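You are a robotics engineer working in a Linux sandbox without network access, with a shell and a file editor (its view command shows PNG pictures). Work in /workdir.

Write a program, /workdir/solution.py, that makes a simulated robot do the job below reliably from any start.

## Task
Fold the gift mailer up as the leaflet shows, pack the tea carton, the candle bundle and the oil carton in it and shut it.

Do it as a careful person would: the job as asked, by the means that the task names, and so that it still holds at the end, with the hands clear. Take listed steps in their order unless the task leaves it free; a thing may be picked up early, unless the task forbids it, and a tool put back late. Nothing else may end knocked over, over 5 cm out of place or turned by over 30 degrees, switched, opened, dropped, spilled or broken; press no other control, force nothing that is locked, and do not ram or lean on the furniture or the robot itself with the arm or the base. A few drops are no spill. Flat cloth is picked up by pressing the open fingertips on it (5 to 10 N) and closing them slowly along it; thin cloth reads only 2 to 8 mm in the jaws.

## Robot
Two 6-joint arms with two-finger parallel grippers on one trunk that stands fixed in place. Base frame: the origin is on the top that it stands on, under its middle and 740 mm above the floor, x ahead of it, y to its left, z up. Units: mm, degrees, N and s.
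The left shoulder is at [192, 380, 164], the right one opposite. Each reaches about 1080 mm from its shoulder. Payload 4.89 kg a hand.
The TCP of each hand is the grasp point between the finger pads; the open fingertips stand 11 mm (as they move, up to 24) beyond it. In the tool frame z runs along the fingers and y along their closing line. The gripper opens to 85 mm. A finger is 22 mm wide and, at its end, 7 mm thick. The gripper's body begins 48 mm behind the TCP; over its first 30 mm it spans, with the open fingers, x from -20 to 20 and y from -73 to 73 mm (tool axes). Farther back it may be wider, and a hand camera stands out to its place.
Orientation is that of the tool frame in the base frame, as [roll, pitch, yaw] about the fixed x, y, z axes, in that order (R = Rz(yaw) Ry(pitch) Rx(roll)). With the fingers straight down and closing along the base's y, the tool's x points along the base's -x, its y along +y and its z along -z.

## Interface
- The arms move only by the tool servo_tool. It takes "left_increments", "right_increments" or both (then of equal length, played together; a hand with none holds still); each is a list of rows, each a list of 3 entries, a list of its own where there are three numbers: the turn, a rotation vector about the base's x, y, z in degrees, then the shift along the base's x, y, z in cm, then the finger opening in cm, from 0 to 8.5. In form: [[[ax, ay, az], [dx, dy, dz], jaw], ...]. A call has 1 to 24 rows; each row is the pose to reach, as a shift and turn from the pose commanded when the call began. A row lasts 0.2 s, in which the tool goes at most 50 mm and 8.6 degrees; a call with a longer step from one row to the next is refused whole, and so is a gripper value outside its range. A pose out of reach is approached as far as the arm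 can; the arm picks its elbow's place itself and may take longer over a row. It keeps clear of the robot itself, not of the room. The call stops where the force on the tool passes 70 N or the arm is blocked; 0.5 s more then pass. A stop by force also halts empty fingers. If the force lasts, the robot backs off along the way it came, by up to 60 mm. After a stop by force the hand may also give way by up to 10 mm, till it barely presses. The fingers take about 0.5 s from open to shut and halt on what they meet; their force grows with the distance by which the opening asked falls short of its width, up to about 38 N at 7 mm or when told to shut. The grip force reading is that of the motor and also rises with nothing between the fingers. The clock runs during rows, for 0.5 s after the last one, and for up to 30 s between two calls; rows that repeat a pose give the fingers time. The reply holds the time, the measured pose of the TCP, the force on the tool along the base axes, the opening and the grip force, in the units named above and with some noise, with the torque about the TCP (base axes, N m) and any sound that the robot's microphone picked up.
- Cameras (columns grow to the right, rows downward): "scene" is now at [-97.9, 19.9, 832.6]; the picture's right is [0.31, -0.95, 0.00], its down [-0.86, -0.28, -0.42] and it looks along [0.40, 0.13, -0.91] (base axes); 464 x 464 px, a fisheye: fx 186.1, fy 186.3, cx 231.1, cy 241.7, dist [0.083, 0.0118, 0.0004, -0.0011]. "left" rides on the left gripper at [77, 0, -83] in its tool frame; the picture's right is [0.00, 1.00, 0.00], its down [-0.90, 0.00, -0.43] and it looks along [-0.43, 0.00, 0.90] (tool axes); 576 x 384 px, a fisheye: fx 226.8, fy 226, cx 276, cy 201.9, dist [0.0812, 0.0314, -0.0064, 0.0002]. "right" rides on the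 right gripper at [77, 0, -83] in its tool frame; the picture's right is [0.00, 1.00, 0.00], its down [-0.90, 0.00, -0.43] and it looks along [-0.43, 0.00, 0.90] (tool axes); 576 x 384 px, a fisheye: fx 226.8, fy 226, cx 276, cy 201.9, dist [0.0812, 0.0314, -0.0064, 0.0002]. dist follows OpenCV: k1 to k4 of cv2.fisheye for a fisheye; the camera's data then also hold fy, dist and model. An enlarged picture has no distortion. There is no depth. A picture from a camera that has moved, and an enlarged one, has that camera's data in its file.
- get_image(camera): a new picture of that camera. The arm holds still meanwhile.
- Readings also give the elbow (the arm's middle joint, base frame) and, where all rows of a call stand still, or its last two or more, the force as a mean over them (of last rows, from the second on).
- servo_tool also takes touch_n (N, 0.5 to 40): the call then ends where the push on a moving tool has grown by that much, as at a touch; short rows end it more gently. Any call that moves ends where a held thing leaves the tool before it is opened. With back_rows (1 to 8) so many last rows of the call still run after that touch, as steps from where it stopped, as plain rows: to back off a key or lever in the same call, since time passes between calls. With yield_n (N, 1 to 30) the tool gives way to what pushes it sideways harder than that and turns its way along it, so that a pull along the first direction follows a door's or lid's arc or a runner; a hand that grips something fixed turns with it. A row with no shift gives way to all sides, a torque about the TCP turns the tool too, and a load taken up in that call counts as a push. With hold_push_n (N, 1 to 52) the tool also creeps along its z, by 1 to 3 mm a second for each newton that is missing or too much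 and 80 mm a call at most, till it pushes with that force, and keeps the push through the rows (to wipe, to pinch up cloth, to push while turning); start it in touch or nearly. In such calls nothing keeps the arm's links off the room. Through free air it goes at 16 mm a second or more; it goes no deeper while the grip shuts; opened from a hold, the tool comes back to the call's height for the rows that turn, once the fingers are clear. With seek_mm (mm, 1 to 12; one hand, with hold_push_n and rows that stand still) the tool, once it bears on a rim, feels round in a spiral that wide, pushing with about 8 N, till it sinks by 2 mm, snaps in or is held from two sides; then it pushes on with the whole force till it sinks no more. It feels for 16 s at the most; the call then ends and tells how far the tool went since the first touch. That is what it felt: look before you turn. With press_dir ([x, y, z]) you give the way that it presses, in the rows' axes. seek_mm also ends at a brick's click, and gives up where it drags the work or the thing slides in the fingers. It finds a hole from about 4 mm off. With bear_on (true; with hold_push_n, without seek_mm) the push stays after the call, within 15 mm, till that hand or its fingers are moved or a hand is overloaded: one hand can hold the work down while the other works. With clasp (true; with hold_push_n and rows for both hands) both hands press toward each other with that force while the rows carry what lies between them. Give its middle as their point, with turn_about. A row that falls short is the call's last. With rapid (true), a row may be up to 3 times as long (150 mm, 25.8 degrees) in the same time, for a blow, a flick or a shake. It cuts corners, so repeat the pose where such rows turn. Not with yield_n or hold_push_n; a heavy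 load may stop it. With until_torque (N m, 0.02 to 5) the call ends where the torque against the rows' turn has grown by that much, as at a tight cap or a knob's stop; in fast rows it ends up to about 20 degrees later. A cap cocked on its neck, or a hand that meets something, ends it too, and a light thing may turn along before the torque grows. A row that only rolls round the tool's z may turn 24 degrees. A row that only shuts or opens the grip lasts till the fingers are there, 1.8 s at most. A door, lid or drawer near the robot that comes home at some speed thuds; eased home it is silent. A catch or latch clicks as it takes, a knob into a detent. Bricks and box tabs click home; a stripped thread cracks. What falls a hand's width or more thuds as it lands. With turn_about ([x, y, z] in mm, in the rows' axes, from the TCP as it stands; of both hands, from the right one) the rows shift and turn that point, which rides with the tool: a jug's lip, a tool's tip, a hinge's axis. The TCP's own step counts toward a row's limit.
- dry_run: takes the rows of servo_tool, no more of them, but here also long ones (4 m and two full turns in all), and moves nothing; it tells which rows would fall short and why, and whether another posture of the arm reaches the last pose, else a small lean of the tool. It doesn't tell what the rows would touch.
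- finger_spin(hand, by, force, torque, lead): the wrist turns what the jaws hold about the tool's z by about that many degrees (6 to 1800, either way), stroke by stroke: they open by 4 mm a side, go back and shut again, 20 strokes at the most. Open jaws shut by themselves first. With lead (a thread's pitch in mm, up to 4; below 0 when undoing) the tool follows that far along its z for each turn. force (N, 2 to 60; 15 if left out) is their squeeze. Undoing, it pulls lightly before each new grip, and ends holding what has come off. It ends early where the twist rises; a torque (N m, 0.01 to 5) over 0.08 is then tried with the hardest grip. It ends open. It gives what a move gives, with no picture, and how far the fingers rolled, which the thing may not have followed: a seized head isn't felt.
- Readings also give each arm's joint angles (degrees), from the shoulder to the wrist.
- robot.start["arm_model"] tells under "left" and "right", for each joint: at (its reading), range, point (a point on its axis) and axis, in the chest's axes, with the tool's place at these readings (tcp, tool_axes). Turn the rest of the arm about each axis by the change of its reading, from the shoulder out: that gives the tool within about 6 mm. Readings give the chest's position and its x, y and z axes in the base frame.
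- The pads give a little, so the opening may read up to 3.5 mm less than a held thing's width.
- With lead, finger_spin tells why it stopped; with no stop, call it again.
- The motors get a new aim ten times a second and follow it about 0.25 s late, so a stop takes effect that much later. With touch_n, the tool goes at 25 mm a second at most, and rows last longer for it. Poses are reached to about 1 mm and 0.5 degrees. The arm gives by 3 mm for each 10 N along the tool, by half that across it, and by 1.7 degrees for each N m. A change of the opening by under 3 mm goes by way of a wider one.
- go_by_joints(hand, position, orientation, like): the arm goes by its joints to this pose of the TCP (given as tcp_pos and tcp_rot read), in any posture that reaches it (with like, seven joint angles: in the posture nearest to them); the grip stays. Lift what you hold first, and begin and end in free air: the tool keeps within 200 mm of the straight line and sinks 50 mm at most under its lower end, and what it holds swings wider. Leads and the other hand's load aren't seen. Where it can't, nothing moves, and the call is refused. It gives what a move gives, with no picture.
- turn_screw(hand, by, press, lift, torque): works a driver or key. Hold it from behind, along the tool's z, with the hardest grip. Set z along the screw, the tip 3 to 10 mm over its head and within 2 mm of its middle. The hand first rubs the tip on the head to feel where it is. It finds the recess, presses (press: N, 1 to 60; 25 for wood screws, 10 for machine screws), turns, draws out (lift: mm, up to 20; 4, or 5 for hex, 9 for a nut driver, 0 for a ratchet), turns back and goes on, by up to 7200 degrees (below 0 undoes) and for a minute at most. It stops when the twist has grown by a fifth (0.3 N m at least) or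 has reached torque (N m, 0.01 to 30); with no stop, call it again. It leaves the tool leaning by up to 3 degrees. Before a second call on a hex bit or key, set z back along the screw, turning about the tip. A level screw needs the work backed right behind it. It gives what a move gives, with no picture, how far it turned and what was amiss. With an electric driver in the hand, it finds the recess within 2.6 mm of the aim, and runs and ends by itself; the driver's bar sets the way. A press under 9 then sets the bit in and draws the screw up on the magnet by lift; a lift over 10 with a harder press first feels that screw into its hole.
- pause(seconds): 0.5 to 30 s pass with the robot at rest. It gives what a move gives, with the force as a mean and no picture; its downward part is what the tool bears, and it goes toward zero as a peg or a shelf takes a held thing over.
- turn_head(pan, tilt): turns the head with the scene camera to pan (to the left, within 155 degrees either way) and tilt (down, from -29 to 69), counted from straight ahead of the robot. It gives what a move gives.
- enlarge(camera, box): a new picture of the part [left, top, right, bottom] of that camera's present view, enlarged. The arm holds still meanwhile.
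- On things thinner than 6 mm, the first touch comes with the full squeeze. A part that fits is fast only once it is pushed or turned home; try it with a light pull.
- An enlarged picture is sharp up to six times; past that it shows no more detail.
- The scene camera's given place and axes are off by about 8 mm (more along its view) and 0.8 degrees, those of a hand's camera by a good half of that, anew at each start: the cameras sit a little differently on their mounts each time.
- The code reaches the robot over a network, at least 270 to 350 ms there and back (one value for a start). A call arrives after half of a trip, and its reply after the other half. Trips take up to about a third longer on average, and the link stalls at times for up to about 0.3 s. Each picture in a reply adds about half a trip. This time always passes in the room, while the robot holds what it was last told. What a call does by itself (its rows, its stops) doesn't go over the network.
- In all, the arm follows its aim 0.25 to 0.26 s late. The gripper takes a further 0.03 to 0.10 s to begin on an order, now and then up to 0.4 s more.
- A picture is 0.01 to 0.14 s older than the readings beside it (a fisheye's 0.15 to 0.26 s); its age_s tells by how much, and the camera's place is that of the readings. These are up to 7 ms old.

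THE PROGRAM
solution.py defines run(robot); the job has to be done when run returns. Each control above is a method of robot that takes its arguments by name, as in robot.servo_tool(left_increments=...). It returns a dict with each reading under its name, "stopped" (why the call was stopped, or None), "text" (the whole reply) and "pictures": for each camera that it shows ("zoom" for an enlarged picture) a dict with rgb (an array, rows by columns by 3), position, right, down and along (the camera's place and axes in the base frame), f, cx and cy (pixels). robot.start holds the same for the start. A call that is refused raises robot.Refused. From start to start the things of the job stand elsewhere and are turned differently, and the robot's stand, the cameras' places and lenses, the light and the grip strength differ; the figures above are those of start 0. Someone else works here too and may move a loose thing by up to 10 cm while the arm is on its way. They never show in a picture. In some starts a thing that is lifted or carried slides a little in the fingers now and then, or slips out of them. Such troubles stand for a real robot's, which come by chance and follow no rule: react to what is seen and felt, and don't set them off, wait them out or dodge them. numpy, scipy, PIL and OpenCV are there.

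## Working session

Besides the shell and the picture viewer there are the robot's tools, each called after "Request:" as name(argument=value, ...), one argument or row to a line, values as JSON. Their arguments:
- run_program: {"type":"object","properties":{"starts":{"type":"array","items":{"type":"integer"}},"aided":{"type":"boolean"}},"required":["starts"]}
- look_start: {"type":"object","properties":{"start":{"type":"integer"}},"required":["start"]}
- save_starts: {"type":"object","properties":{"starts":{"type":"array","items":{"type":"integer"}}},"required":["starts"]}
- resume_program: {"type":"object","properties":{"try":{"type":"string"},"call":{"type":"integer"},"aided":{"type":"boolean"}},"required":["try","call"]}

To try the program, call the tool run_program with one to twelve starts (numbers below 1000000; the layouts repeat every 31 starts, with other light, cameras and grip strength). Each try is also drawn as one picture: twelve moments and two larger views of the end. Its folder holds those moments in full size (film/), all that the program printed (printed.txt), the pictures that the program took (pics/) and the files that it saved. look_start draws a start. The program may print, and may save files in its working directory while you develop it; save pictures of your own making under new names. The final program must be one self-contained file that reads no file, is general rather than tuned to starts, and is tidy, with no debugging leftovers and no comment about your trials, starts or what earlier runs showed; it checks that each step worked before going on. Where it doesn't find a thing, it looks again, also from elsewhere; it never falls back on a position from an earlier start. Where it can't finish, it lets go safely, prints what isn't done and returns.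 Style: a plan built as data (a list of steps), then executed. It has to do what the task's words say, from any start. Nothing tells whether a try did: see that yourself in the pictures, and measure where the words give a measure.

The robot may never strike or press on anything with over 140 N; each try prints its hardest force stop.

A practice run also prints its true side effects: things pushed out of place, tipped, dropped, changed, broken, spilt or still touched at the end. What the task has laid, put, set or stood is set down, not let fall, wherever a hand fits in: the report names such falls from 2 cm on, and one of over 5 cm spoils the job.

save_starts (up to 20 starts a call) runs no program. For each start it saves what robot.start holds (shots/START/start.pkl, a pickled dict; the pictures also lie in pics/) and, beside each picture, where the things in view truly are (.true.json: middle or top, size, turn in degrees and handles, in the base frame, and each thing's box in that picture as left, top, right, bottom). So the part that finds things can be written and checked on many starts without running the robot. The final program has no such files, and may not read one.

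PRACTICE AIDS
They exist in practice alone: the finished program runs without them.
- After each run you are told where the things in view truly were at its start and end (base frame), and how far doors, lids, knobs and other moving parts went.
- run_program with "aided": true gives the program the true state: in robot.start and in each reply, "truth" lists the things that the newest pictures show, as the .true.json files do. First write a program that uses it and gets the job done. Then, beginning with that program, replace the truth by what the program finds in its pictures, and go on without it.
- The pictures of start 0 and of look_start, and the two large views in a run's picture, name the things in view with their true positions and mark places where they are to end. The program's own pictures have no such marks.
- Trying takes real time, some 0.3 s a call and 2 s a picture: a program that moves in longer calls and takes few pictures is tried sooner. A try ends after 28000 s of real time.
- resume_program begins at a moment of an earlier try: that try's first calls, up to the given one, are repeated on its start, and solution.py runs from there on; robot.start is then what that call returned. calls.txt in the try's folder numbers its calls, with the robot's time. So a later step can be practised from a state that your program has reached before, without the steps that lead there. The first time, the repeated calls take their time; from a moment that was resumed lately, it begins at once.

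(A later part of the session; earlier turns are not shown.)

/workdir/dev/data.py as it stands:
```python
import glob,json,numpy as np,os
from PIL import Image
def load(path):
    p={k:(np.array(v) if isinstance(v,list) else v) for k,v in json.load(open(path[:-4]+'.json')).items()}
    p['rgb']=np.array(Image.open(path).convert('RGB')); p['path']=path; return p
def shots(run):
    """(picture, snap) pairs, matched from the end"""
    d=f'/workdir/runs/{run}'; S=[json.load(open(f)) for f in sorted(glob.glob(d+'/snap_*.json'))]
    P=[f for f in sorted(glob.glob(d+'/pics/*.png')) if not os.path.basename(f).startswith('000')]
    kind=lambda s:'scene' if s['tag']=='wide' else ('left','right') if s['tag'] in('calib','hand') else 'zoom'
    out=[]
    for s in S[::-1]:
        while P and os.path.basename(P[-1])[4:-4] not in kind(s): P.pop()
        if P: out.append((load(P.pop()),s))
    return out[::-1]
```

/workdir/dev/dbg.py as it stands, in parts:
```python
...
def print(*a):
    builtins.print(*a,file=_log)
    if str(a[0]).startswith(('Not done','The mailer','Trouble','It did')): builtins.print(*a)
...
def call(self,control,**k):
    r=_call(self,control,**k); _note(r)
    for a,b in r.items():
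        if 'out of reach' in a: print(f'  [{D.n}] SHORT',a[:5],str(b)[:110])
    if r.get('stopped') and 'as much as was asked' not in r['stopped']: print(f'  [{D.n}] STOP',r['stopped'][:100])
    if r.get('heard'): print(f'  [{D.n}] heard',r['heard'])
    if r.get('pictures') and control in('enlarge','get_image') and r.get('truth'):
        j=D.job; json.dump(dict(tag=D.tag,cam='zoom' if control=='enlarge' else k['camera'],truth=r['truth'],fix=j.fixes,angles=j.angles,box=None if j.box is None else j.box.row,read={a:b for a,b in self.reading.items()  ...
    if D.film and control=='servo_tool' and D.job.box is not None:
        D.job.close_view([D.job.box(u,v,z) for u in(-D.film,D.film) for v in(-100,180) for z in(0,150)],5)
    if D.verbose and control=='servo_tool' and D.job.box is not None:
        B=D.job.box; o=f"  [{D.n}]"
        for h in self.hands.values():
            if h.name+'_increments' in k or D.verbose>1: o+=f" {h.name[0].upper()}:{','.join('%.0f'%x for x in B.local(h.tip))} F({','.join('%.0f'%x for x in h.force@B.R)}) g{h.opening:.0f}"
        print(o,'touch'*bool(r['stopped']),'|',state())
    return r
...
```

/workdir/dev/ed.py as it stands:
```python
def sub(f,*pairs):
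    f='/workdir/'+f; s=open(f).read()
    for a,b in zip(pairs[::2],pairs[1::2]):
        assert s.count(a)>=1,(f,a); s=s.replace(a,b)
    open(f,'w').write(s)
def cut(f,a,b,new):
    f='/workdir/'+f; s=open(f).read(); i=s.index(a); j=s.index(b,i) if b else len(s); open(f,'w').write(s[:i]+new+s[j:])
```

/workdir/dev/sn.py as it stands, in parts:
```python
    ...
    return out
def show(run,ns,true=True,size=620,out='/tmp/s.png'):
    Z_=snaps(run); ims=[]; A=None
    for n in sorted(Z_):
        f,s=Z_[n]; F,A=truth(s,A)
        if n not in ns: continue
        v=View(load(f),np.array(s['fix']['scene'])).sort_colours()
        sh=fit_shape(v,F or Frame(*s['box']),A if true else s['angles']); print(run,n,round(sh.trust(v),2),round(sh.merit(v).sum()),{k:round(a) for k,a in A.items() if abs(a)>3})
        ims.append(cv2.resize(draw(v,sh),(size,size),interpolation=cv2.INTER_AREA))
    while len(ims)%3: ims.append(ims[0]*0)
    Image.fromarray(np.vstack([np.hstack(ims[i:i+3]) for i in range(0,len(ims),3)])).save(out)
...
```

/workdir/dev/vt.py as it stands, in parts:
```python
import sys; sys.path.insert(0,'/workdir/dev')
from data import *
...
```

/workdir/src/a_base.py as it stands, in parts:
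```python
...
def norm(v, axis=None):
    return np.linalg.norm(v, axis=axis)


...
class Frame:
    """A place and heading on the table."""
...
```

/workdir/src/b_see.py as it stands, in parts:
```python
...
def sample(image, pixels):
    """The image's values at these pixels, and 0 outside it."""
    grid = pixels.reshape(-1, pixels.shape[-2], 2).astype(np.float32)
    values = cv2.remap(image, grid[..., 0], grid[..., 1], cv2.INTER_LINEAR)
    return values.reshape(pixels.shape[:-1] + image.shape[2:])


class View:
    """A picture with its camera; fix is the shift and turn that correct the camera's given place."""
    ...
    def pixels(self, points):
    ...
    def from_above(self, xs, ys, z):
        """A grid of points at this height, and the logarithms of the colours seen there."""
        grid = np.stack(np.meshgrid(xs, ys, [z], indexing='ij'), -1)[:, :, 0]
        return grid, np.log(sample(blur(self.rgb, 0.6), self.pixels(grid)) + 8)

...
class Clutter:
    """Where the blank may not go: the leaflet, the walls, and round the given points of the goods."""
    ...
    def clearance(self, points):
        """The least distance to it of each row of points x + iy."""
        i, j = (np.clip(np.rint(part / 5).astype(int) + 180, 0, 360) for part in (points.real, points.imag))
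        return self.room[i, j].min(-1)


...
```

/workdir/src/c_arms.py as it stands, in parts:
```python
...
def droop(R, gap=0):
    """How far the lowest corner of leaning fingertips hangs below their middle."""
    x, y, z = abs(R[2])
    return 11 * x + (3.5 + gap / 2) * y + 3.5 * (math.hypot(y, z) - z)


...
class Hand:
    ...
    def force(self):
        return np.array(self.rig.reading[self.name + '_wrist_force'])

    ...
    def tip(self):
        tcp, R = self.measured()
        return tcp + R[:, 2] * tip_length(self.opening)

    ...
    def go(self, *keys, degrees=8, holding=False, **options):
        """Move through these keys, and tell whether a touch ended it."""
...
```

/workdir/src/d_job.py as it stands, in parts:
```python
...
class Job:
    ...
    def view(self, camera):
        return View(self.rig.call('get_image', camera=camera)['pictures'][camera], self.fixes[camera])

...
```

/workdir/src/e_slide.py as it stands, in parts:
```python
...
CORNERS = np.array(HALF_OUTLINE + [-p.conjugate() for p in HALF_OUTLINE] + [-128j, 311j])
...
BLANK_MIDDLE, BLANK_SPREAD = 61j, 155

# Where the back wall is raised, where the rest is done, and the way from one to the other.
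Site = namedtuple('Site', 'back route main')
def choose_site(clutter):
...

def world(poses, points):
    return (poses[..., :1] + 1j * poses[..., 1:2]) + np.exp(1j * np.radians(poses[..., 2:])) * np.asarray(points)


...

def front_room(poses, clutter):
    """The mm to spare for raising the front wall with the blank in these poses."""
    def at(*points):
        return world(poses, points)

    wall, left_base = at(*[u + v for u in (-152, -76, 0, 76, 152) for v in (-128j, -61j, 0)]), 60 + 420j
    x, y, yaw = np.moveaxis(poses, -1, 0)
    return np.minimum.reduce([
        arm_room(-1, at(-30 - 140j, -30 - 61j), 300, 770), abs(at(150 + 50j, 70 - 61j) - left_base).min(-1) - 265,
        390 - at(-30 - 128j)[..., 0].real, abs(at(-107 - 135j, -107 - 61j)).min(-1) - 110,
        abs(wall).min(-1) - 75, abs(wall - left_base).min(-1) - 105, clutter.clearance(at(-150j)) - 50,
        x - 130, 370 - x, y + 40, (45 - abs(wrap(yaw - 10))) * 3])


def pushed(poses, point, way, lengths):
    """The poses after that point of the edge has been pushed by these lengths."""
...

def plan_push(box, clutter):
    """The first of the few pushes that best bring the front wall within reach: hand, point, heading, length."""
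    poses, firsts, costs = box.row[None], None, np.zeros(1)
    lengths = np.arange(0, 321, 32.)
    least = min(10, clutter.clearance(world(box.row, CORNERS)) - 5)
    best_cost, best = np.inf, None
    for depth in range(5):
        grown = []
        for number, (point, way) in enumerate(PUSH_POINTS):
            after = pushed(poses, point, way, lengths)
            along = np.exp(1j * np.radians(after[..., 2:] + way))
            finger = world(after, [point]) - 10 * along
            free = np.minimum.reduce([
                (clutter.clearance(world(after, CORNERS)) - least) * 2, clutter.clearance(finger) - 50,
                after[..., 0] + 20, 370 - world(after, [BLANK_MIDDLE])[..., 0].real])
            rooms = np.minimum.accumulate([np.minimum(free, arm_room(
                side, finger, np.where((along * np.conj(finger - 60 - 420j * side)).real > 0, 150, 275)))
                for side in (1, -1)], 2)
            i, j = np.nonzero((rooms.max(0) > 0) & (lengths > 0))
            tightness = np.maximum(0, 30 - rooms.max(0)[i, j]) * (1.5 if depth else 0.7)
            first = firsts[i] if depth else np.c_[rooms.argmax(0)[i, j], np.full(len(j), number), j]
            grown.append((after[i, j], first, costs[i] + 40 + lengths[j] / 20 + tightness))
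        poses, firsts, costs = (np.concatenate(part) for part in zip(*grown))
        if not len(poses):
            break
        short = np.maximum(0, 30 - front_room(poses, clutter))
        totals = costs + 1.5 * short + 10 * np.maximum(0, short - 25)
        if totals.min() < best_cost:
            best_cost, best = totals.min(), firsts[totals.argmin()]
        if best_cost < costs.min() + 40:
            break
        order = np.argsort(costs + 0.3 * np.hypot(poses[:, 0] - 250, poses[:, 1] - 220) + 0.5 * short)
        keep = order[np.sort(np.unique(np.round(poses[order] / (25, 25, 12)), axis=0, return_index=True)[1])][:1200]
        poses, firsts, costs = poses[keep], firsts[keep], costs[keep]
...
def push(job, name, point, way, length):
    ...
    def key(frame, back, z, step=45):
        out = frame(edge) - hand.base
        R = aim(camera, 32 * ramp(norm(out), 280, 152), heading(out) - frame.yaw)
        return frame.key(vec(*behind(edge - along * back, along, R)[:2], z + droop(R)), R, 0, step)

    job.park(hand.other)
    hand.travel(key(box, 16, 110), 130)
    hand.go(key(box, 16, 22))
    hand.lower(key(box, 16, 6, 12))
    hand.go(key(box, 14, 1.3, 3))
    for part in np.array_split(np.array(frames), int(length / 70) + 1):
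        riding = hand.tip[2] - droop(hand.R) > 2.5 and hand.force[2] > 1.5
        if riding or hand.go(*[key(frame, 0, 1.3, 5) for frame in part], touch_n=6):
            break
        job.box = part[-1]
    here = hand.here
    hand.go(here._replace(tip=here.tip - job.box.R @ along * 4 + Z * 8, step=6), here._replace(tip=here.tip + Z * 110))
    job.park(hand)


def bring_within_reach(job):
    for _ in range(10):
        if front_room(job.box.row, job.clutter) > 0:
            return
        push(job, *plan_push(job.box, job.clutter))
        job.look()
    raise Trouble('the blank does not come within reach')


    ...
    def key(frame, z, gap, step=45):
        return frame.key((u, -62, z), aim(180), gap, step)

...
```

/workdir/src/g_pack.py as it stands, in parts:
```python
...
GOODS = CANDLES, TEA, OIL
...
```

```bash
cd /workdir; cut -c1-160 runs/070_start5/log.txt
```

```text
[1] t=62 ok resume 
  [1] push left (205+56j) 270 288.0 from [247.0, 394.0, 96.0]
  [2] L:270,39,134 F(0,-0,1) g0  | 247,394,y96 
  [3] L:212,80,111 F(-1,0,0) g0  | 247,394,y96 
  [4] L:211,82,26 F(1,-1,0) g0  | 247,394,y96 
  [5] L:212,84,9 F(0,1,-0) g0  | 247,394,y96 
  [6] L:212,82,4 F(1,1,0) g0  | 247,394,y96 
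  [7] L:213,70,3 F(0,-1,0) g0 touch | 248,394,y96 
  [8] L:214,71,114 F(1,0,-0) g0  | 248,394,y96 
  [9] L:350,-95,300 F(1,-0,0) g0  | 248,394,y96 
  [10] L:383,-144,300 F(0,0,0) g0  | 248,394,y96 
  [11] push left (205+56j) 270 256.0 from [248.0, 394.0, 96.0]
  [12] L:270,41,136 F(-1,-0,0) g0  | 248,394,y96 
  [13] L:210,83,113 F(0,0,1) g0  | 248,394,y96 
  [14] L:211,84,25 F(-0,-0,1) g0  | 248,394,y96 
  [15] L:213,82,9 F(1,-0,1) g0  | 248,394,y96 
  [16] L:213,82,5 F(1,0,1) g0  | 248,394,y96 
  [17] L:208,49,5 F(-0,-1,2) g0 touch | 253,391,y94 
  [18] L:203,50,113 F(-0,0,-1) g0  | 253,391,y94 
  [19] L:347,-98,298 F(-0,0,0) g0  | 253,391,y94 
  [20] L:382,-139,298 F(-1,0,0) g0  | 253,391,y94 
  [21] push left (205+56j) 270 256.0 from [253.0, 391.0, 94.0]
  [22] L:272,41,137 F(-0,-0,0) g0  | 253,391,y94 
  [23] L:212,84,114 F(1,-1,1) g0  | 253,391,y94 
  [24] L:212,86,27 F(-0,1,-0) g0  | 253,391,y94 
  [25] L:213,83,10 F(-0,1,0) g0  | 253,391,y94 
  [26] L:212,81,3 F(-1,1,-0) g0  | 253,391,y94 
  [27] L:212,68,3 F(-0,1,2) g0 touch | 254,390,y93 
  [28] L:213,65,114 F(-0,-1,0) g0  | 254,390,y93 
  [29] L:355,-81,299 F(-0,-0,-1) g0  | 254,390,y93 
  [30] L:391,-123,299 F(1,-1,-0) g0  | 254,390,y93 
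  [31] push left (205+56j) 270 256.0 from [254.0, 390.0, 93.0]
  [32] L:272,40,135 F(0,-0,-1) g0  | 254,390,y93 
  [33] L:212,83,111 F(-0,-1,1) g0  | 254,390,y93 
  [34] L:213,83,23 F(-1,-0,-0) g0  | 254,390,y93 
  [35] L:212,83,8 F(0,1,0) g0  | 254,390,y93 
  [36] L:211,82,5 F(0,-0,0) g0  | 254,390,y93 
  [37] L:200,10,3 F(1,1,-0) g0 touch | 275,374,y82 
  [38] L:199,10,112 F(-0,0,-1) g0  | 275,374,y82 
  [39] L:352,-92,299 F(-1,0,0) g0  | 275,374,y82 
  [40] L:395,-114,300 F(0,-0,1) g0  | 275,374,y82 
  [43] look3 err [0.1, -0.4, 0.2] [] | 275,374,y82 
[43] t=158 ok raise the front wall 
The mailer is folded, packed and shut.
```

```bash
cd /workdir; cat > /tmp/t3.py <<'E'
import sys,pickle,glob; sys.path.insert(0,'/workdir/dev')
from vt import *
def edge(view):
    xs=np.arange(280,620,2.5)
    _,logs=view.from_above(xs,np.arange(-330,100,5.),0)
    prof=np.median(logs,1)
    r,g,b=prof.T
    out={}
    for name,f in dict(yel=2*g-r-b,gr=g-r,g=g,gb=g-b).items():
        d=np.array([f[max(0,i-8):i].mean()-f[i+1:i+9].mean() for i in range(8,len(xs)-9)])
        i=d.argmax(); d2=d.copy(); d2[max(0,i-12):i+12]=0
        out[name]=(int(xs[i+8]),round(float(d[i]),2),round(float(d2.max()),2),round(float(abs(d[:max(1,i-12)]).max()),2))
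    return out
for s in range(31):
    st=pickle.load(open(f'/workdir/shots/{s}/start.pkl','rb'))
    print(s,edge(View(st['pictures']['scene'])))
E
python3 /tmp/t3.py
```

```text
0 {'yel': (462, 0.07, 0.02, 0.05), 'gr': (530, 0.05, 0.02, 0.02), 'g': (455, 0.21, 0.12, 0.06), 'gb': (465, 0.07, 0.03, 0.07)}
1 {'yel': (452, 0.08, 0.04, 0.05), 'gr': (532, 0.03, 0.03, 0.03), 'g': (445, 0.2, 0.1, 0.05), 'gb': (455, 0.08, 0.03, 0.04)}
2 {'yel': (445, 0.08, 0.02, 0.02), 'gr': (530, 0.04, 0.03, 0.03), 'g': (440, 0.19, 0.14, 0.04), 'gb': (450, 0.09, 0.03, 0.03)}
3 {'yel': (390, 0.11, 0.02, 0.02), 'gr': (545, 0.05, 0.04, 0.04), 'g': (542, 0.22, 0.17, 0.17), 'gb': (392, 0.11, 0.02, 0.02)}
4 {'yel': (445, 0.07, 0.04, 0.04), 'gr': (505, 0.04, 0.03, 0.02), 'g': (595, 0.18, 0.17, 0.17), 'gb': (447, 0.08, 0.03, 0.03)}
5 {'yel': (450, 0.08, 0.03, 0.02), 'gr': (525, 0.05, 0.04, 0.03), 'g': (595, 0.19, 0.16, 0.16), 'gb': (455, 0.08, 0.04, 0.02)}
6 {'yel': (557, 0.21, 0.21, 0.21), 'gr': (595, 0.09, 0.06, 0.12), 'g': (505, 0.2, 0.12, 0.29), 'gb': (560, 0.3, 0.3, 0.3)}
7 {'yel': (497, 0.08, 0.04, 0.04), 'gr': (575, 0.04, 0.02, 0.02), 'g': (495, 0.17, 0.1, 0.04), 'gb': (500, 0.08, 0.03, 0.03)}
8 {'yel': (402, 0.09, 0.03, 0.01), 'gr': (547, 0.05, 0.04, 0.04), 'g': (545, 0.22, 0.13, 0.13), 'gb': (402, 0.1, 0.03, 0.01)}
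9 {'yel': (360, 0.06, 0.04, 0.05), 'gr': (595, 0.05, 0.03, 0.03), 'g': (595, 0.2, 0.19, 0.19), 'gb': (360, 0.05, 0.03, 0.04)}
10 {'yel': (437, 0.08, 0.03, 0.02), 'gr': (505, 0.05, 0.04, 0.02), 'g': (592, 0.21, 0.19, 0.19), 'gb': (442, 0.07, 0.03, 0.03)}
11 {'yel': (410, 0.09, 0.03, 0.01), 'gr': (595, 0.05, 0.05, 0.05), 'g': (592, 0.2, 0.16, 0.16), 'gb': (412, 0.08, 0.04, 0.01)}
12 {'yel': (485, 0.07, 0.02, 0.02), 'gr': (522, 0.04, 0.02, 0.01), 'g': (477, 0.17, 0.1, 0.05), 'gb': (487, 0.07, 0.02, 0.02)}
13 {'yel': (397, 0.09, 0.03, 0.02), 'gr': (550, 0.04, 0.03, 0.03), 'g': (550, 0.21, 0.16, 0.16), 'gb': (400, 0.09, 0.03, 0.03)}
14 {'yel': (415, 0.08, 0.03, 0.01), 'gr': (595, 0.05, 0.04, 0.04), 'g': (595, 0.21, 0.16, 0.16), 'gb': (417, 0.08, 0.03, 0.02)}
15 {'yel': (455, 0.07, 0.05, 0.05), 'gr': (585, 0.04, 0.03, 0.03), 'g': (582, 0.22, 0.14, 0.14), 'gb': (455, 0.07, 0.05, 0.05)}
16 {'yel': (477, 0.05, 0.03, 0.02), 'gr': (595, 0.04, 0.04, 0.04), 'g': (595, 0.2, 0.14, 0.14), 'gb': (477, 0.04, 0.03, 0.02)}
17 {'yel': (450, 0.07, 0.03, 0.04), 'gr': (527, 0.05, 0.05, 0.03), 'g': (595, 0.19, 0.13, 0.13), 'gb': (450, 0.08, 0.03, 0.05)}
18 {'yel': (417, 0.1, 0.03, 0.03), 'gr': (570, 0.06, 0.05, 0.05), 'g': (567, 0.21, 0.17, 0.17), 'gb': (420, 0.1, 0.03, 0.03)}
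19 {'yel': (455, 0.08, 0.02, 0.02), 'gr': (587, 0.05, 0.04, 0.04), 'g': (587, 0.21, 0.12, 0.12), 'gb': (455, 0.08, 0.03, 0.02)}
20 {'yel': (487, 0.06, 0.05, 0.05), 'gr': (542, 0.05, 0.02, 0.02), 'g': (485, 0.19, 0.12, 0.07), 'gb': (497, 0.05, 0.04, 0.04)}
21 {'yel': (432, 0.08, 0.03, 0.03), 'gr': (580, 0.05, 0.04, 0.04), 'g': (577, 0.19, 0.13, 0.13), 'gb': (435, 0.08, 0.04, 0.03)}
22 {'yel': (460, 0.2, 0.19, 0.19), 'gr': (420, 0.09, 0.07, 0.14), 'g': (420, 0.34, 0.12, 0.18), 'gb': (462, 0.33, 0.32, 0.32)}
23 {'yel': (447, 0.09, 0.03, 0.02), 'gr': (592, 0.05, 0.04, 0.04), 'g': (592, 0.2, 0.14, 0.14), 'gb': (447, 0.1, 0.02, 0.02)}
24 {'yel': (552, 0.2, 0.13, 0.13), 'gr': (505, 0.11, 0.04, 0.15), 'g': (500, 0.35, 0.14, 0.24), 'gb': (555, 0.22, 0.18, 0.18)}
25 {'yel': (485, 0.07, 0.04, 0.09), 'gr': (497, 0.03, 0.03, 0.02), 'g': (595, 0.2, 0.16, 0.16), 'gb': (482, 0.05, 0.03, 0.07)}
26 {'yel': (435, 0.08, 0.04, 0.04), 'gr': (537, 0.04, 0.02, 0.02), 'g': (430, 0.21, 0.09, 0.04), 'gb': (442, 0.07, 0.04, 0.04)}
27 {'yel': (355, 0.04, 0.03, 0.02), 'gr': (470, 0.05, 0.03, 0.01), 'g': (552, 0.18, 0.11, 0.11), 'gb': (355, 0.05, 0.03, 0.02)}
28 {'yel': (490, 0.08, 0.02, 0.02), 'gr': (570, 0.05, 0.03, 0.03), 'g': (490, 0.18, 0.12, 0.04), 'gb': (492, 0.07, 0.02, 0.02)}
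29 {'yel': (437, 0.09, 0.03, 0.05), 'gr': (585, 0.04, 0.04, 0.04), 'g': (585, 0.21, 0.18, 0.18), 'gb': (440, 0.08, 0.03, 0.06)}
30 {'yel': (487, 0.05, 0.05, 0.02), 'gr': (537, 0.04, 0.02, 0.02), 'g': (475, 0.15, 0.08, 0.04), 'gb': (487, 0.05, 0.05, 0.03)}
```

```bash
cd /workdir; cat > /tmp/t4.py <<'E'
import sys,pickle,glob; sys.path.insert(0,'/workdir/dev')
from vt import *
from PIL import Image
ims=[]
vs=[(str(s),View(pickle.load(open(f'/workdir/shots/{s}/start.pkl','rb'))['pictures']['scene'])) for s in (0,4,9,19,20,30,6,22,24)]
vs+=[(f[14:25],View(load(f))) for f in [sorted(glob.glob(f'/workdir/runs/{r}/pics/*_scene.png'))[k] for r,k in (('068_start27',3),('069_start27',-1),('068_start5',3))]]
for n,view in vs:
    grid, logs = view.from_above(np.arange(800,-400,-5.), np.arange(900,-900,-5.), 0)
    x, y = grid[..., 0], grid[..., 1]
    red, blue = logs[..., 0], logs[..., 2]
    table = (abs(x - 250) < 130) & (abs(y) < 350)
    t=blue-red-np.percentile((blue-red)[table],30)
    im=np.zeros(t.shape+(3,),np.uint8); im[...]=(np.clip(t,0,0.4)*400)[...,None]
    im[t>0.4]=(0,0,255); im[t>0.5]=(0,200,0); im[t>0.6]=(255,255,0); im[t>0.7]=(255,0,0); im[red<np.median(red[table])-0.9]=(60,0,60)
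    cv2.putText(im,n,(5,20),0,0.6,(0,255,255),2); ims.append(im)
Image.fromarray(np.vstack([np.hstack(ims[i*4:i*4+4]) for i in range(3)])).save('/tmp/s.png')
E
python3 /tmp/t4.py; cat mock.py | head -70
```

```text
import sys,os,json,glob,inspect,types; sys.path.insert(0,'/workdir/dev')
from kin import *
S=types.ModuleType('S'); exec(''.join(open(f).read() for f in sorted(glob.glob('/workdir/src/*.py'))),S.__dict__)
n=int(sys.argv[1]); st=pickle.load(open(f'/workdir/shots/{n}/start.pkl','rb'))
q={h:np.array(st[h+'_joint angles'])[[0,1,3,4,5,6]] for h in ('left','right')}
T={t['name']:t for c in ('scene','left','right') for t in json.load(open(f'/workdir/shots/{n}/pics/000_{c}.true.json'))['things']}
fr=lambda t:S.Frame(*t['centre'][:2],t['yaw']); B=fr(T['gift mailer']); Mock.flip=B.c[1]<0; Mock.item=False; Mock.Refused=KeyError
Mock.leaf={22:(-295,125,400),6:(-413,7,458),24:(-415,5,435)}.get(n)
Mock.where=staticmethod(lambda:'/'.join([f.function for f in inspect.stack() if f.filename=='<string>' and f.function not in('call','play','go','<lambda>','run','carry_out')][::-1]))
m=Mock(q,[])
def look(self,states=({},)):
    if self.box is None: self.box=B
    self.angles.update(states[-1]); return states[-1]
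S.Job.look=look; S.Job.look_round=lambda s,pan=0:setattr(s,'wide',S.View(st['pictures']['scene'])); S.Job.view=S.Job.close_view=lambda *a:None
S.fingertips_seen=lambda *a:None; S.camera_fix=lambda s:(np.zeros(6),np.zeros(8))
S.find_item=lambda v,it,c,*a:(fr(T[it.name]),1.) if abs(fr(T[it.name]).c[1]-c[1])<400 else (S.Frame(*(S.Job.me.box(it.place.c))[:2],it.place.yaw-90),1.)
init=S.Job.__init__
def i2(s,r): init(s,r); S.Job.me=s
S.Job.__init__=i2
class C(S.Clutter):
    def __init__(s,v,goods):
        x,y=np.meshgrid(s.CELLS,s.CELLS,indexing='ij'); import cv2
        b=((x>Mock.leaf[2])&(y>Mock.leaf[0])&(y<Mock.leaf[1]) if Mock.flip else (x<min(-85,S.world(B.row,S.CORNERS).real.min()-20))&(y>150)).astype(np.uint8)
        h=cv2.convexHull(np.rint(goods[:,1::-1]/5+180).astype(np.int32)); cv2.polylines(cv2.fillConvexPoly(b,h,1),[h],True,1,10)
        s.room=5*(cv2.distanceTransform(1-b,2,5)-cv2.distanceTransform(b,2,5))
S.Clutter=C
inc=S.Hand.increment
def inc2(s,tcp,R,gap):
    d=(tcp-s.tcp)*(1,1,0); s.f=40*S.Z-10*d/(np.linalg.norm(d)+1e-9); return inc(s,tcp,R,gap)
S.Hand.increment=inc2; S.Hand.force=property(lambda s:s.f)
pp=S.plan_push
def p2(*a):
    r=pp(*a); print('push',*r); return r
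S.plan_push=p2
pk=S.pick
def pk2(*a): Mock.item=True; return pk(*a)
S.pick=pk2
if len(sys.argv)>2: exec(sys.argv[2])
S.run(m); print('t',round(m.t))
```

View /tmp/s.png

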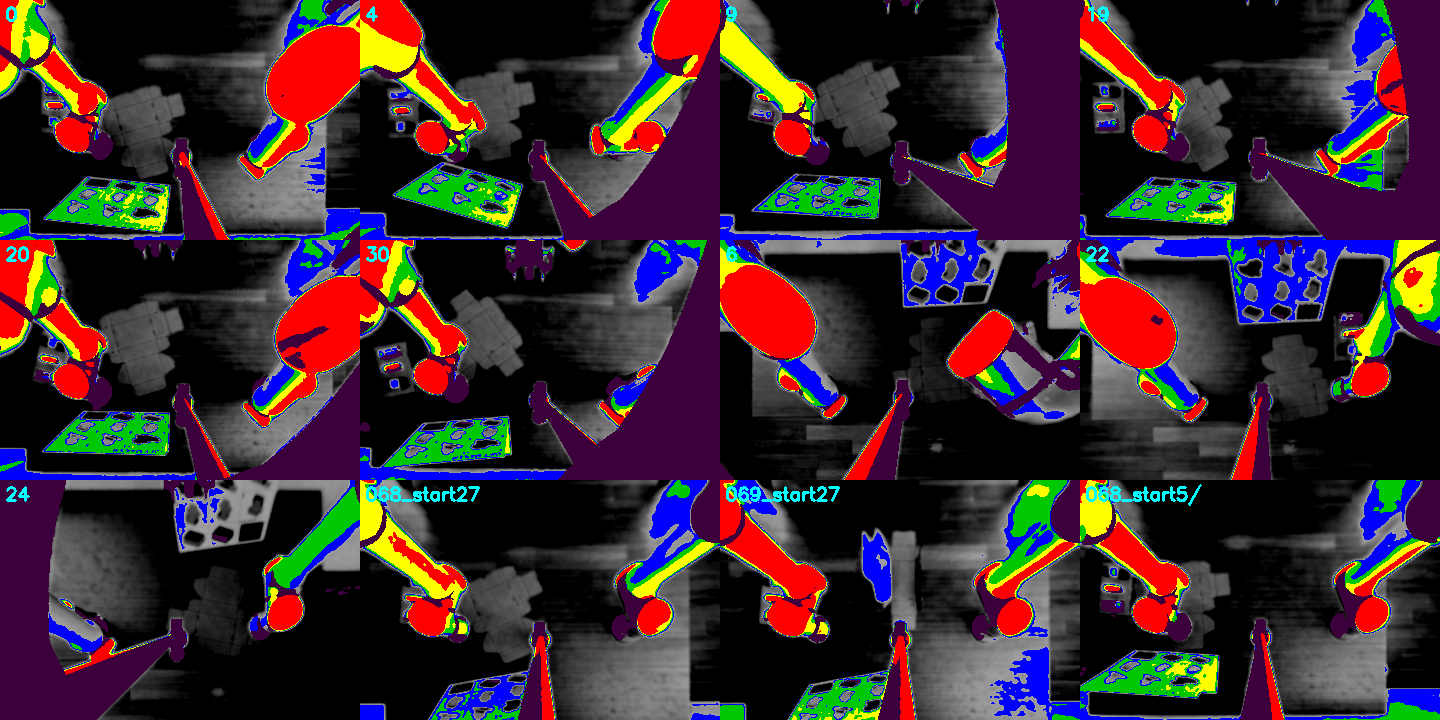

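```bash
cd /workdir; sed -i 's/t=blue-red-np.percentile((blue-red)\[table\],30)/f=logs[...,1]-red; t=(f-np.median(f[table]))*3.5/' /tmp/t4.py; python3 /tmp/t4.py
```

```text
(no output)
```

View /tmp/s.png

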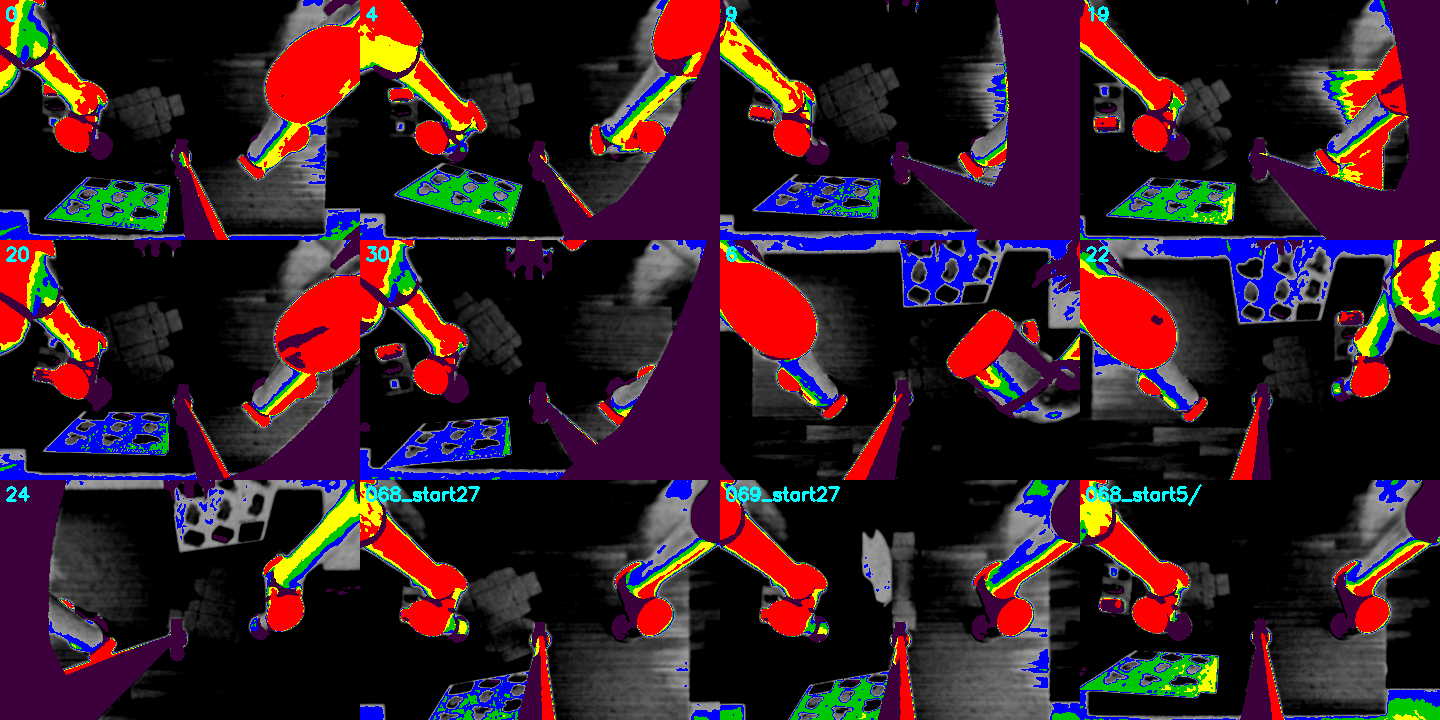

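```bash
cd /workdir; cat > /tmp/e.py <<'E'
import sys; sys.path.insert(0,'/workdir/dev')
from ed import *
sub('src/b_see.py','''        red, blue = logs[..., 0], logs[..., 2]
        table = (abs(x - 250) < 130) & (abs(y) < 350)
        paper = (blue - red > np.percentile((blue - red)[table], 30) + 0.4) & (red > np.median(red[table]) - 0.9)
''','''        table = np.median(logs[(abs(x - 220) < 100) & (abs(y) < 350)], 0)
        red, green, blue = np.moveaxis(logs - table, -1, 0)
        pale = np.maximum(0, green - red).astype(np.float32) * (red > -0.9)
        paper = (cv2.morphologyEx(pale, cv2.MORPH_TOPHAT, np.ones((25, 25))) > 0.078) & (blue - red > 0.22)
''')
E
cat dev/ed.py; python3 /tmp/e.py; cat > /tmp/t5.py <<'E'
import sys,pickle,glob; sys.path.insert(0,'/workdir/dev')
from vt import *
from PIL import Image
ims=[]
vs=[(str(s),View(pickle.load(open(f'/workdir/shots/{s}/start.pkl','rb'))['pictures']['scene'])) for s in (0,4,9,19,20,30,6,22,24,7,12,25,28,16,26)]
vs+=[(f[14:25],View(load(f))) for f in [sorted(glob.glob(f'/workdir/runs/{r}/pics/*_scene.png'))[k] for r,k in (('068_start27',3),('068_start5',3))]]
vs+=[(f[14:25],View(load(sorted(glob.glob(f+'/pics/*_scene.png'))[-1]))) for f in sorted(glob.glob('/workdir/runs/05[39]_*')+glob.glob('/workdir/runs/06[06]_*'))][:13]
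for n,view in vs:
    c=Clutter(view,[]); xs=np.arange(800,-400,-5.); ys=np.arange(700,-700,-5.)
    g=np.stack(np.meshgrid(xs,ys,[0.],indexing='ij'),-1)[:,:,0]
    im=sample(view.rgb,view.pixels(g)).clip(0,255).astype(np.uint8).copy()
    b=c.clearance((g[...,0]+1j*g[...,1])[...,None])<=0
    im[b]=im[b]//2+np.array((0,0,127),np.uint8)
    cv2.putText(im,n+' '+str(int(choose_site(c).main.c[0])),(5,20),0,0.6,(0,255,255),2); ims.append(im)
ims+=[0*ims[0]]*(-len(ims)%6)
Image.fromarray(np.vstack([np.hstack(ims[i*6:i*6+6]) for i in range(len(ims)//6)])).save('/tmp/s.png')
E
python3 /tmp/t5.py
```

```text
def sub(f,*pairs):
    f='/workdir/'+f; s=open(f).read()
    for a,b in zip(pairs[::2],pairs[1::2]):
        assert s.count(a)>=1,(f,a); s=s.replace(a,b)
    open(f,'w').write(s)
def cut(f,a,b,new):
    f='/workdir/'+f; s=open(f).read(); i=s.index(a); j=s.index(b,i) if b else len(s); open(f,'w').write(s[:i]+new+s[j:])
```

View /tmp/s.png

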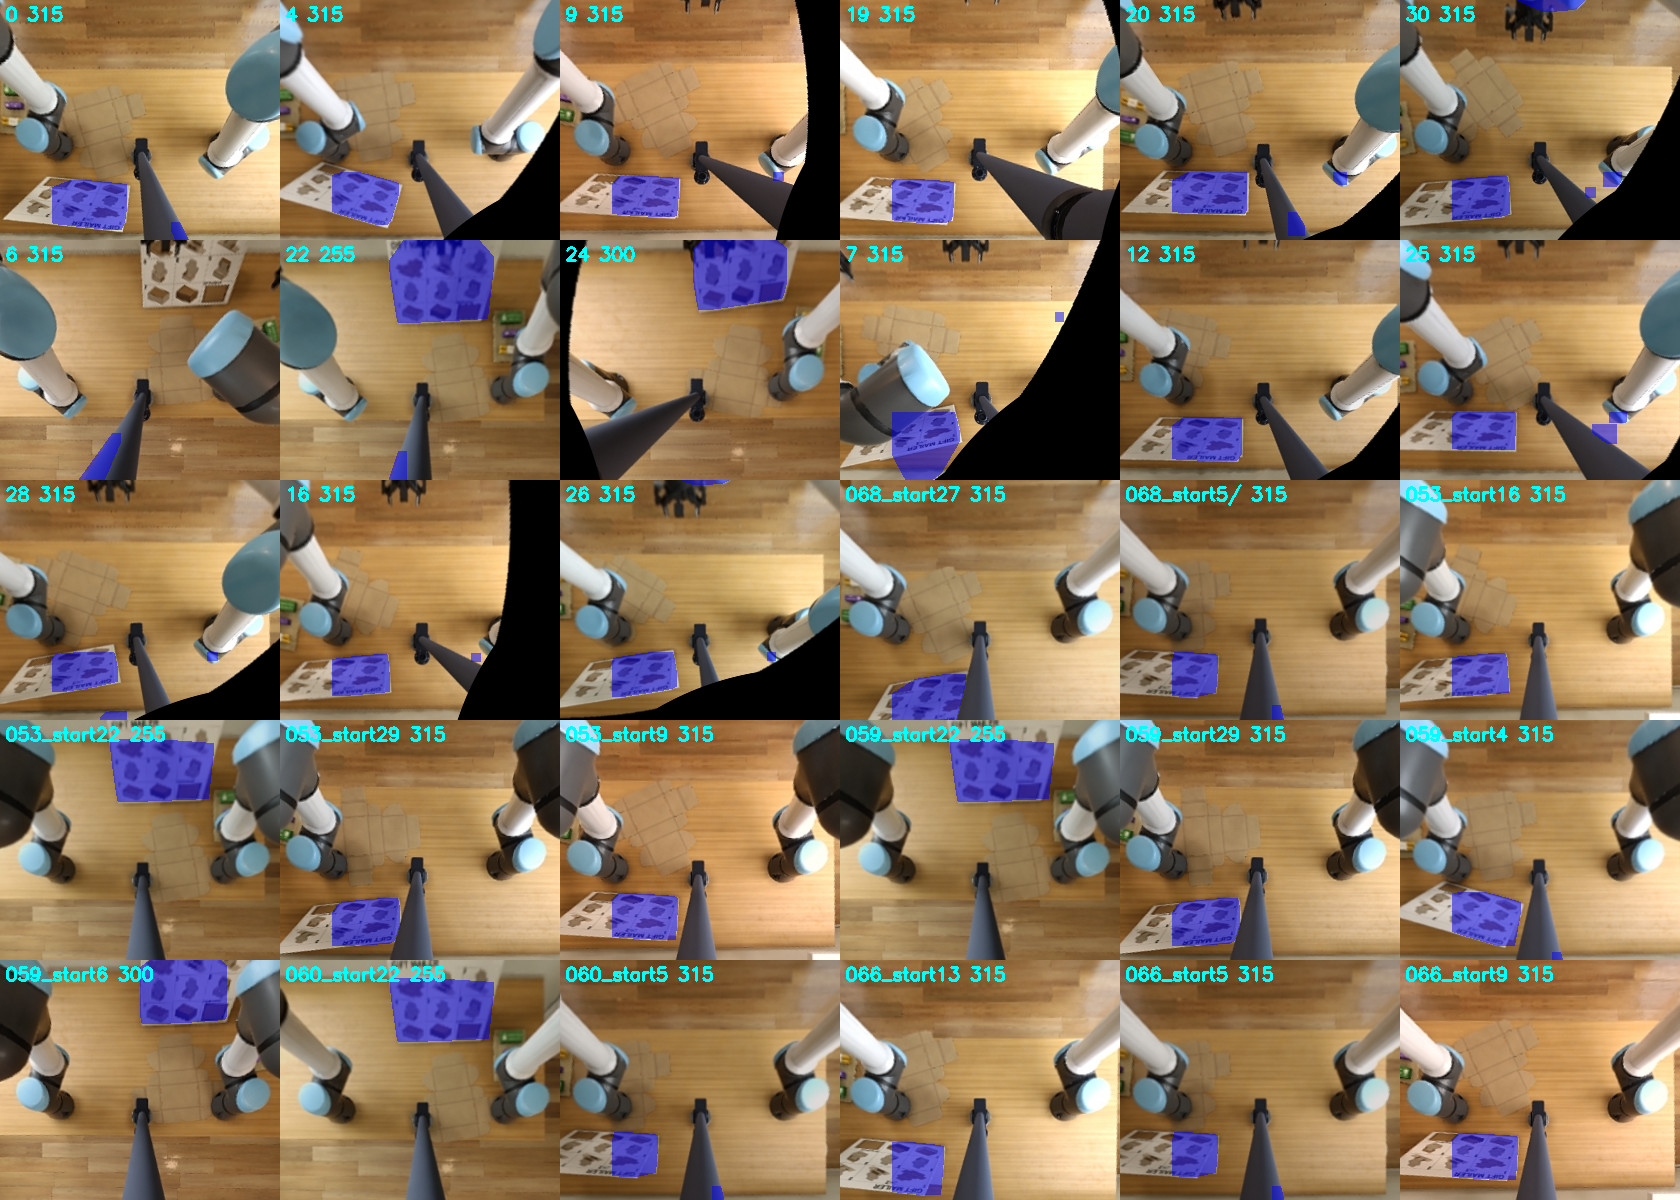

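```bash
cd /workdir; cat > /tmp/e.py <<'E'
import sys; sys.path.insert(0,'/workdir/dev')
from ed import *
sub('src/b_see.py','''        table = np.median(logs[(abs(x - 220) < 100) & (abs(y) < 350)], 0)
        red, green, blue = np.moveaxis(logs - table, -1, 0)
        pale = np.maximum(0, green - red).astype(np.float32) * (red > -0.9)
        paper = (cv2.morphologyEx(pale, cv2.MORPH_TOPHAT, np.ones((25, 25))) > 0.078) & (blue - red > 0.22)
''','''        tones = logs - logs[..., :1] * (0, 1, 1)
        light, greener, bluer = np.moveaxis(tones - np.percentile(tones[(abs(x - 220) < 100) & (abs(y) < 350)], 20, 0), -1, 0)
        pale = np.maximum(0, greener).astype(np.float32) * (light > -0.7)
        paper = (cv2.morphologyEx(pale, cv2.MORPH_TOPHAT, np.ones((25, 25))) > 0.078) & (bluer > 0.24)
''')
cut('src/e_slide.py','# Where the back wall is raised','def world','''# Where the back wall is raised, the way from there to where the rest is done, and how far out the mailer may rest.
Site = namedtuple('Site', 'back route main far')


def choose_site(clutter):
    """Work close to the trunk, since the table may end soon; a leaflet that stands ahead shows that it goes on."""
    ahead = np.arange(300, 600, 5.)
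    free = min(ahead[clutter.clearance(ahead[:, None] + 1j * np.arange(-150, 151, 25)) <= 0], default=600)
    if free > 540:
        return Site(Frame(280, -15, 0), [], Frame(272, 0, -90), 325)
    route = [Frame(370, 300, -30), Frame(330, 230, -70), Frame(262, 150, -90)]
    return Site(Frame(385, 320, 0), route, Frame(np.clip(free - 145, 255, 300), 0, -90), 400)


''')
sub('src/e_slide.py','def front_room(poses, clutter):','def front_room(poses, clutter, far):',
"390 - at(-30 - 128j)[..., 0].real, ","far + 20 - at(-30 - 145j, 45 + 25j).real.max(-1), ",
"x - 130, 370 - x, y + 40,","x - 130, y + 40,",
"def plan_push(box, clutter):","def plan_push(box, clutter, far):",
"    best_cost, best = np.inf, None\n","    limit = max(far - 20, world(box.row, BLANK_MIDDLE)[0].real + 5)\n    best_cost, best = np.inf, None\n",
"370 - world(after, [BLANK_MIDDLE])[..., 0].real])","(limit - world(after, [BLANK_MIDDLE])[..., 0].real) * 4])",
"front_room(poses, clutter))","front_room(poses, clutter, far))",
"front_room(job.box.row, job.clutter) > 0","front_room(job.box.row, job.clutter, job.site.far) > 0",
"plan_push(job.box, job.clutter))","plan_push(job.box, job.clutter, job.site.far))",
'''        riding = hand.tip[2] - droop(hand.R) > 2.5 and hand.force[2] > 1.5
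        if riding or hand.go(*[key(frame, 0, 1.3, 5) for frame in part], touch_n=6):
            break
        job.box = part[-1]
''','''        if norm(hand.force[:2]) > 6 or hand.tip[2] - droop(hand.R) > 3 and hand.force[2] > 2:
            break
        hand.go(*[key(frame, 0, 1.3, 7) for frame in part])
        job.box = part[-1]
''')
E
python3 /tmp/e.py; python3 /tmp/t5.py; cat > /tmp/pl.py <<'E'
import sys,pickle,glob,time; sys.path.insert(0,'/workdir/dev')
from vt import *
for n in range(31):
    T={t['name']:t for c in ('scene','left','right') for t in json.load(open(f'/workdir/shots/{n}/pics/000_{c}.true.json'))['things']}
    fr=lambda t:Frame(*t['centre'][:2],t['yaw']); B=fr(T['gift mailer']); flip=B.c[1]<0
    leaf={22:(-295,125,400),6:(-413,7,458),24:(-415,5,435)}.get(n)
    goods=np.array([fr(T[i.name])(i.size*(a,b,0)/2) for i in GOODS if i.name in T for a in(-1,1) for b in(-1,1)])
    class C(Clutter):
        def __init__(s):
            x,y=np.meshgrid(s.CELLS,s.CELLS,indexing='ij')
            b=((x>leaf[2])&(y>leaf[0])&(y<leaf[1]) if flip else (x<min(-85,world(B.row,CORNERS).real.min()-20))&(y>150)).astype(np.uint8)
            if len(goods): h=cv2.convexHull(np.rint(goods[:,1::-1]/5+180).astype(np.int32)); cv2.polylines(cv2.fillConvexPoly(b,h,1),[h],True,1,10)
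            s.room=5*(cv2.distanceTransform(1-b,2,5)-cv2.distanceTransform(b,2,5))
    c=C(); site=choose_site(c); o=f'{n} {B.row.round()}'; t=time.time()
    for k in range(9):
        if front_room(B.row,c,site.far)>0: break
        h,p,w,l=plan_push(B,c,site.far); B=Frame(*pushed(B.row,p,w,np.array([l]))[0]); o+=f' {h[0]}{l:.0f}'
    print(o,B.row.round(),round(front_room(B.row,c,site.far)),round(time.time()-t,1))
E
python3 /tmp/pl.py
```

```text
0 [206. 221. 106.] l256 l128 [213.  16.  41.] 43 0.0
1 [315. 292.  89.] l224 l128 [242. 230.  29.] 34 0.0
2 [248. 364. 109.] r32 l288 r128 [287. 319.  31.] 7 0.3
3 [272. 383.  94.] l224 l128 [253. 199.  34.] 36 0.0
4 [305. 256.  99.] l128 l160 l96 [251. 213.  35.] 32 0.1
5 [247. 394.  96.] l224 l160 [236. 196.  30.] 34 0.0
6 [ 107. -189.  -85.] r224 r256 l256 [225. 206.   6.] 33 0.1
7 [329. 342.  80.] l288 [218. 116.  48.] 8 0.0
8 [266. 335.  73.] l96 l128 [257. 231.  34.] 31 0.0
9 [332. 233. 114.] l32 l224 l256 [246.  41.  40.] 28 0.1
10 [245. 303.  57.] l128 [261. 253.  34.] 27 0.0
11 [256. 377.  68.] l128 l160 [218. 245.  18.] 30 0.0
12 [326. 399.  77.] l96 l128 l128 [230. 252.  24.] 28 0.0
13 [272. 354. 108.] l320 l128 [257. 111.  32.] 36 0.0
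14 [270. 313.  80.] l128 l128 [259. 189.  36.] 25 0.0
15 [310. 286. 100.] l96 l320 [228.  16.  47.] 23 0.0
16 [251. 420. 160.] l128 l32 l320 l224 [221.  35.  45.] 31 0.6
17 [300. 289.  76.] l160 l128 [262. 110.  35.] 23 0.0
18 [258. 344.  67.] l128 l160 [218. 212.  17.] 44 0.0
19 [234. 363. 120.] l160 l288 r96 l320 [214.  43.  48.] 22 0.4
20 [348. 237. 106.] r160 l320 [213.  43.  44.] 34 0.0
21 [288. 266.  63.] l96 l96 [254. 157.  35.] 32 0.0
22 [  36. -175.  -80.] r320 l64 r256 r128 [148.   9.  49.] 18 0.5
23 [294. 341.  76.] l160 l128 [256. 162.  35.] 29 0.0
24 [  54. -183. -101.] r320 r288 l192 [190. 225.  13.] 21 0.3
25 [260. 238. 118.] l320 l128 [216.  50.  44.] 34 0.1
26 [266. 351.  59.] l64 l128 [246. 254.  29.] 32 0.0
27 [200. 227. 113.] l320 l96 [204.  -3.  43.] 37 0.0
28 [290. 260.  70.] l128 l128 [256. 261.  28.] 33 0.0
29 [ 198.  299. -175.] l64 l288 l96 l288 r128 l192 [ 234.   56. -317.] 34 1.0
30 [339. 263.  37.] l96 [298. 303.  22.] 15 0.0
```

```bash
cd /workdir; cat dev/sn.py; cat runs/069_start27/log.txt | cut -c1-150; ls runs/069_start27/ runs/069_start27/pics | tr '\n' ' '
```

```text
import sys; sys.path.insert(0,'/workdir/dev')
from vt import *
def snaps(run):
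    d=f'/workdir/runs/{run}'; S=[(int(f[-8:-5]),json.load(open(f))) for f in sorted(glob.glob(d+'/snap_*.json'))]
    P=[f for f in sorted(glob.glob(d+'/pics/*.png')) if not os.path.basename(f).startswith('000')]; out={}
    for n,s in S[::-1]:
        while P and os.path.basename(P[-1])[4:-4]!=s['cam']: P.pop()
        if P: out[n]=(P.pop(),s)
    return out
def show(run,ns,true=True,size=620,out='/tmp/s.png'):
    Z_=snaps(run); ims=[]; A=None
    for n in sorted(Z_):
        f,s=Z_[n]; F,A=truth(s,A)
        if n not in ns: continue
        v=View(load(f),np.array(s['fix']['scene'])).sort_colours()
        sh=fit_shape(v,F or Frame(*s['box']),A if true else s['angles']); print(run,n,round(sh.trust(v),2),round(sh.merit(v).sum()),{k:round(a) for k,a in A.items() if abs(a)>3})
        ims.append(cv2.resize(draw(v,sh),(size,size),interpolation=cv2.INTER_AREA))
    while len(ims)%3: ims.append(ims[0]*0)
    Image.fromarray(np.vstack([np.hstack(ims[i:i+3]) for i in range(0,len(ims),3)])).save(out)
if __name__=='__main__': show(sys.argv[1],[int(a) for a in sys.argv[2:]])
[1] t=379 ok resume 
  [3] L:78,-34,198 F(-1,-0,0) g50  | 294,-18,y0 B88 F78 L-32 RBE-40 RFE-14 T12
  [5] L:66,-68,128 F(0,-0,1) g50  | 294,-18,y0 LFE-14
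Trouble while trying to fold the right back ear in: the mailer is not where it was.
[11] t=401 FAILED fold the right back ear in 
Not done: fold the right back ear in.
runs/069_start27/: calls.txt film film.png log.txt pics printed.txt snap_001.json snap_003.json snap_005.json snap_006.json snap_007.json snap_008.json solution.py  runs/069_start27/pics: 190_zoom.json 190_zoom.png 191_scene.json 191_scene.png 193_zoom.json 193_zoom.png 195_zoom.json 195_zoom.png 196_zoom.json 196_zoom.png 197_zoom.json 197_zoom.png 198_zoom.json 198_zoom.png 
```

```bash
cd /workdir; python3 dev/sn.py 069_start27 1 3 5 6 7 8
```

```text
069_start27 1 0.27 43 {}
069_start27 3 0.64 98 {'front': 78, 'back': 88, 'lid': -32, 'tuck': 12, 'right front ear': -14, 'right back ear': -40}
069_start27 5 0.62 95 {'front': 78, 'back': 88, 'lid': -32, 'tuck': 12, 'left front ear': -14, 'right front ear': -14, 'right back ear': -40}
069_start27 6 0.66 98 {'front': 78, 'back': 88, 'lid': -32, 'tuck': 12, 'left front ear': -14, 'right front ear': -14, 'right back ear': -40}
069_start27 7 0.8 108 {'front': 78, 'back': 88, 'lid': -32, 'tuck': 12, 'left front ear': -14, 'right front ear': -14, 'right back ear': -40}
069_start27 8 0.66 97 {'front': 78, 'back': 88, 'lid': -32, 'tuck': 12, 'left front ear': -14, 'right front ear': -14, 'right back ear': -40}
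```

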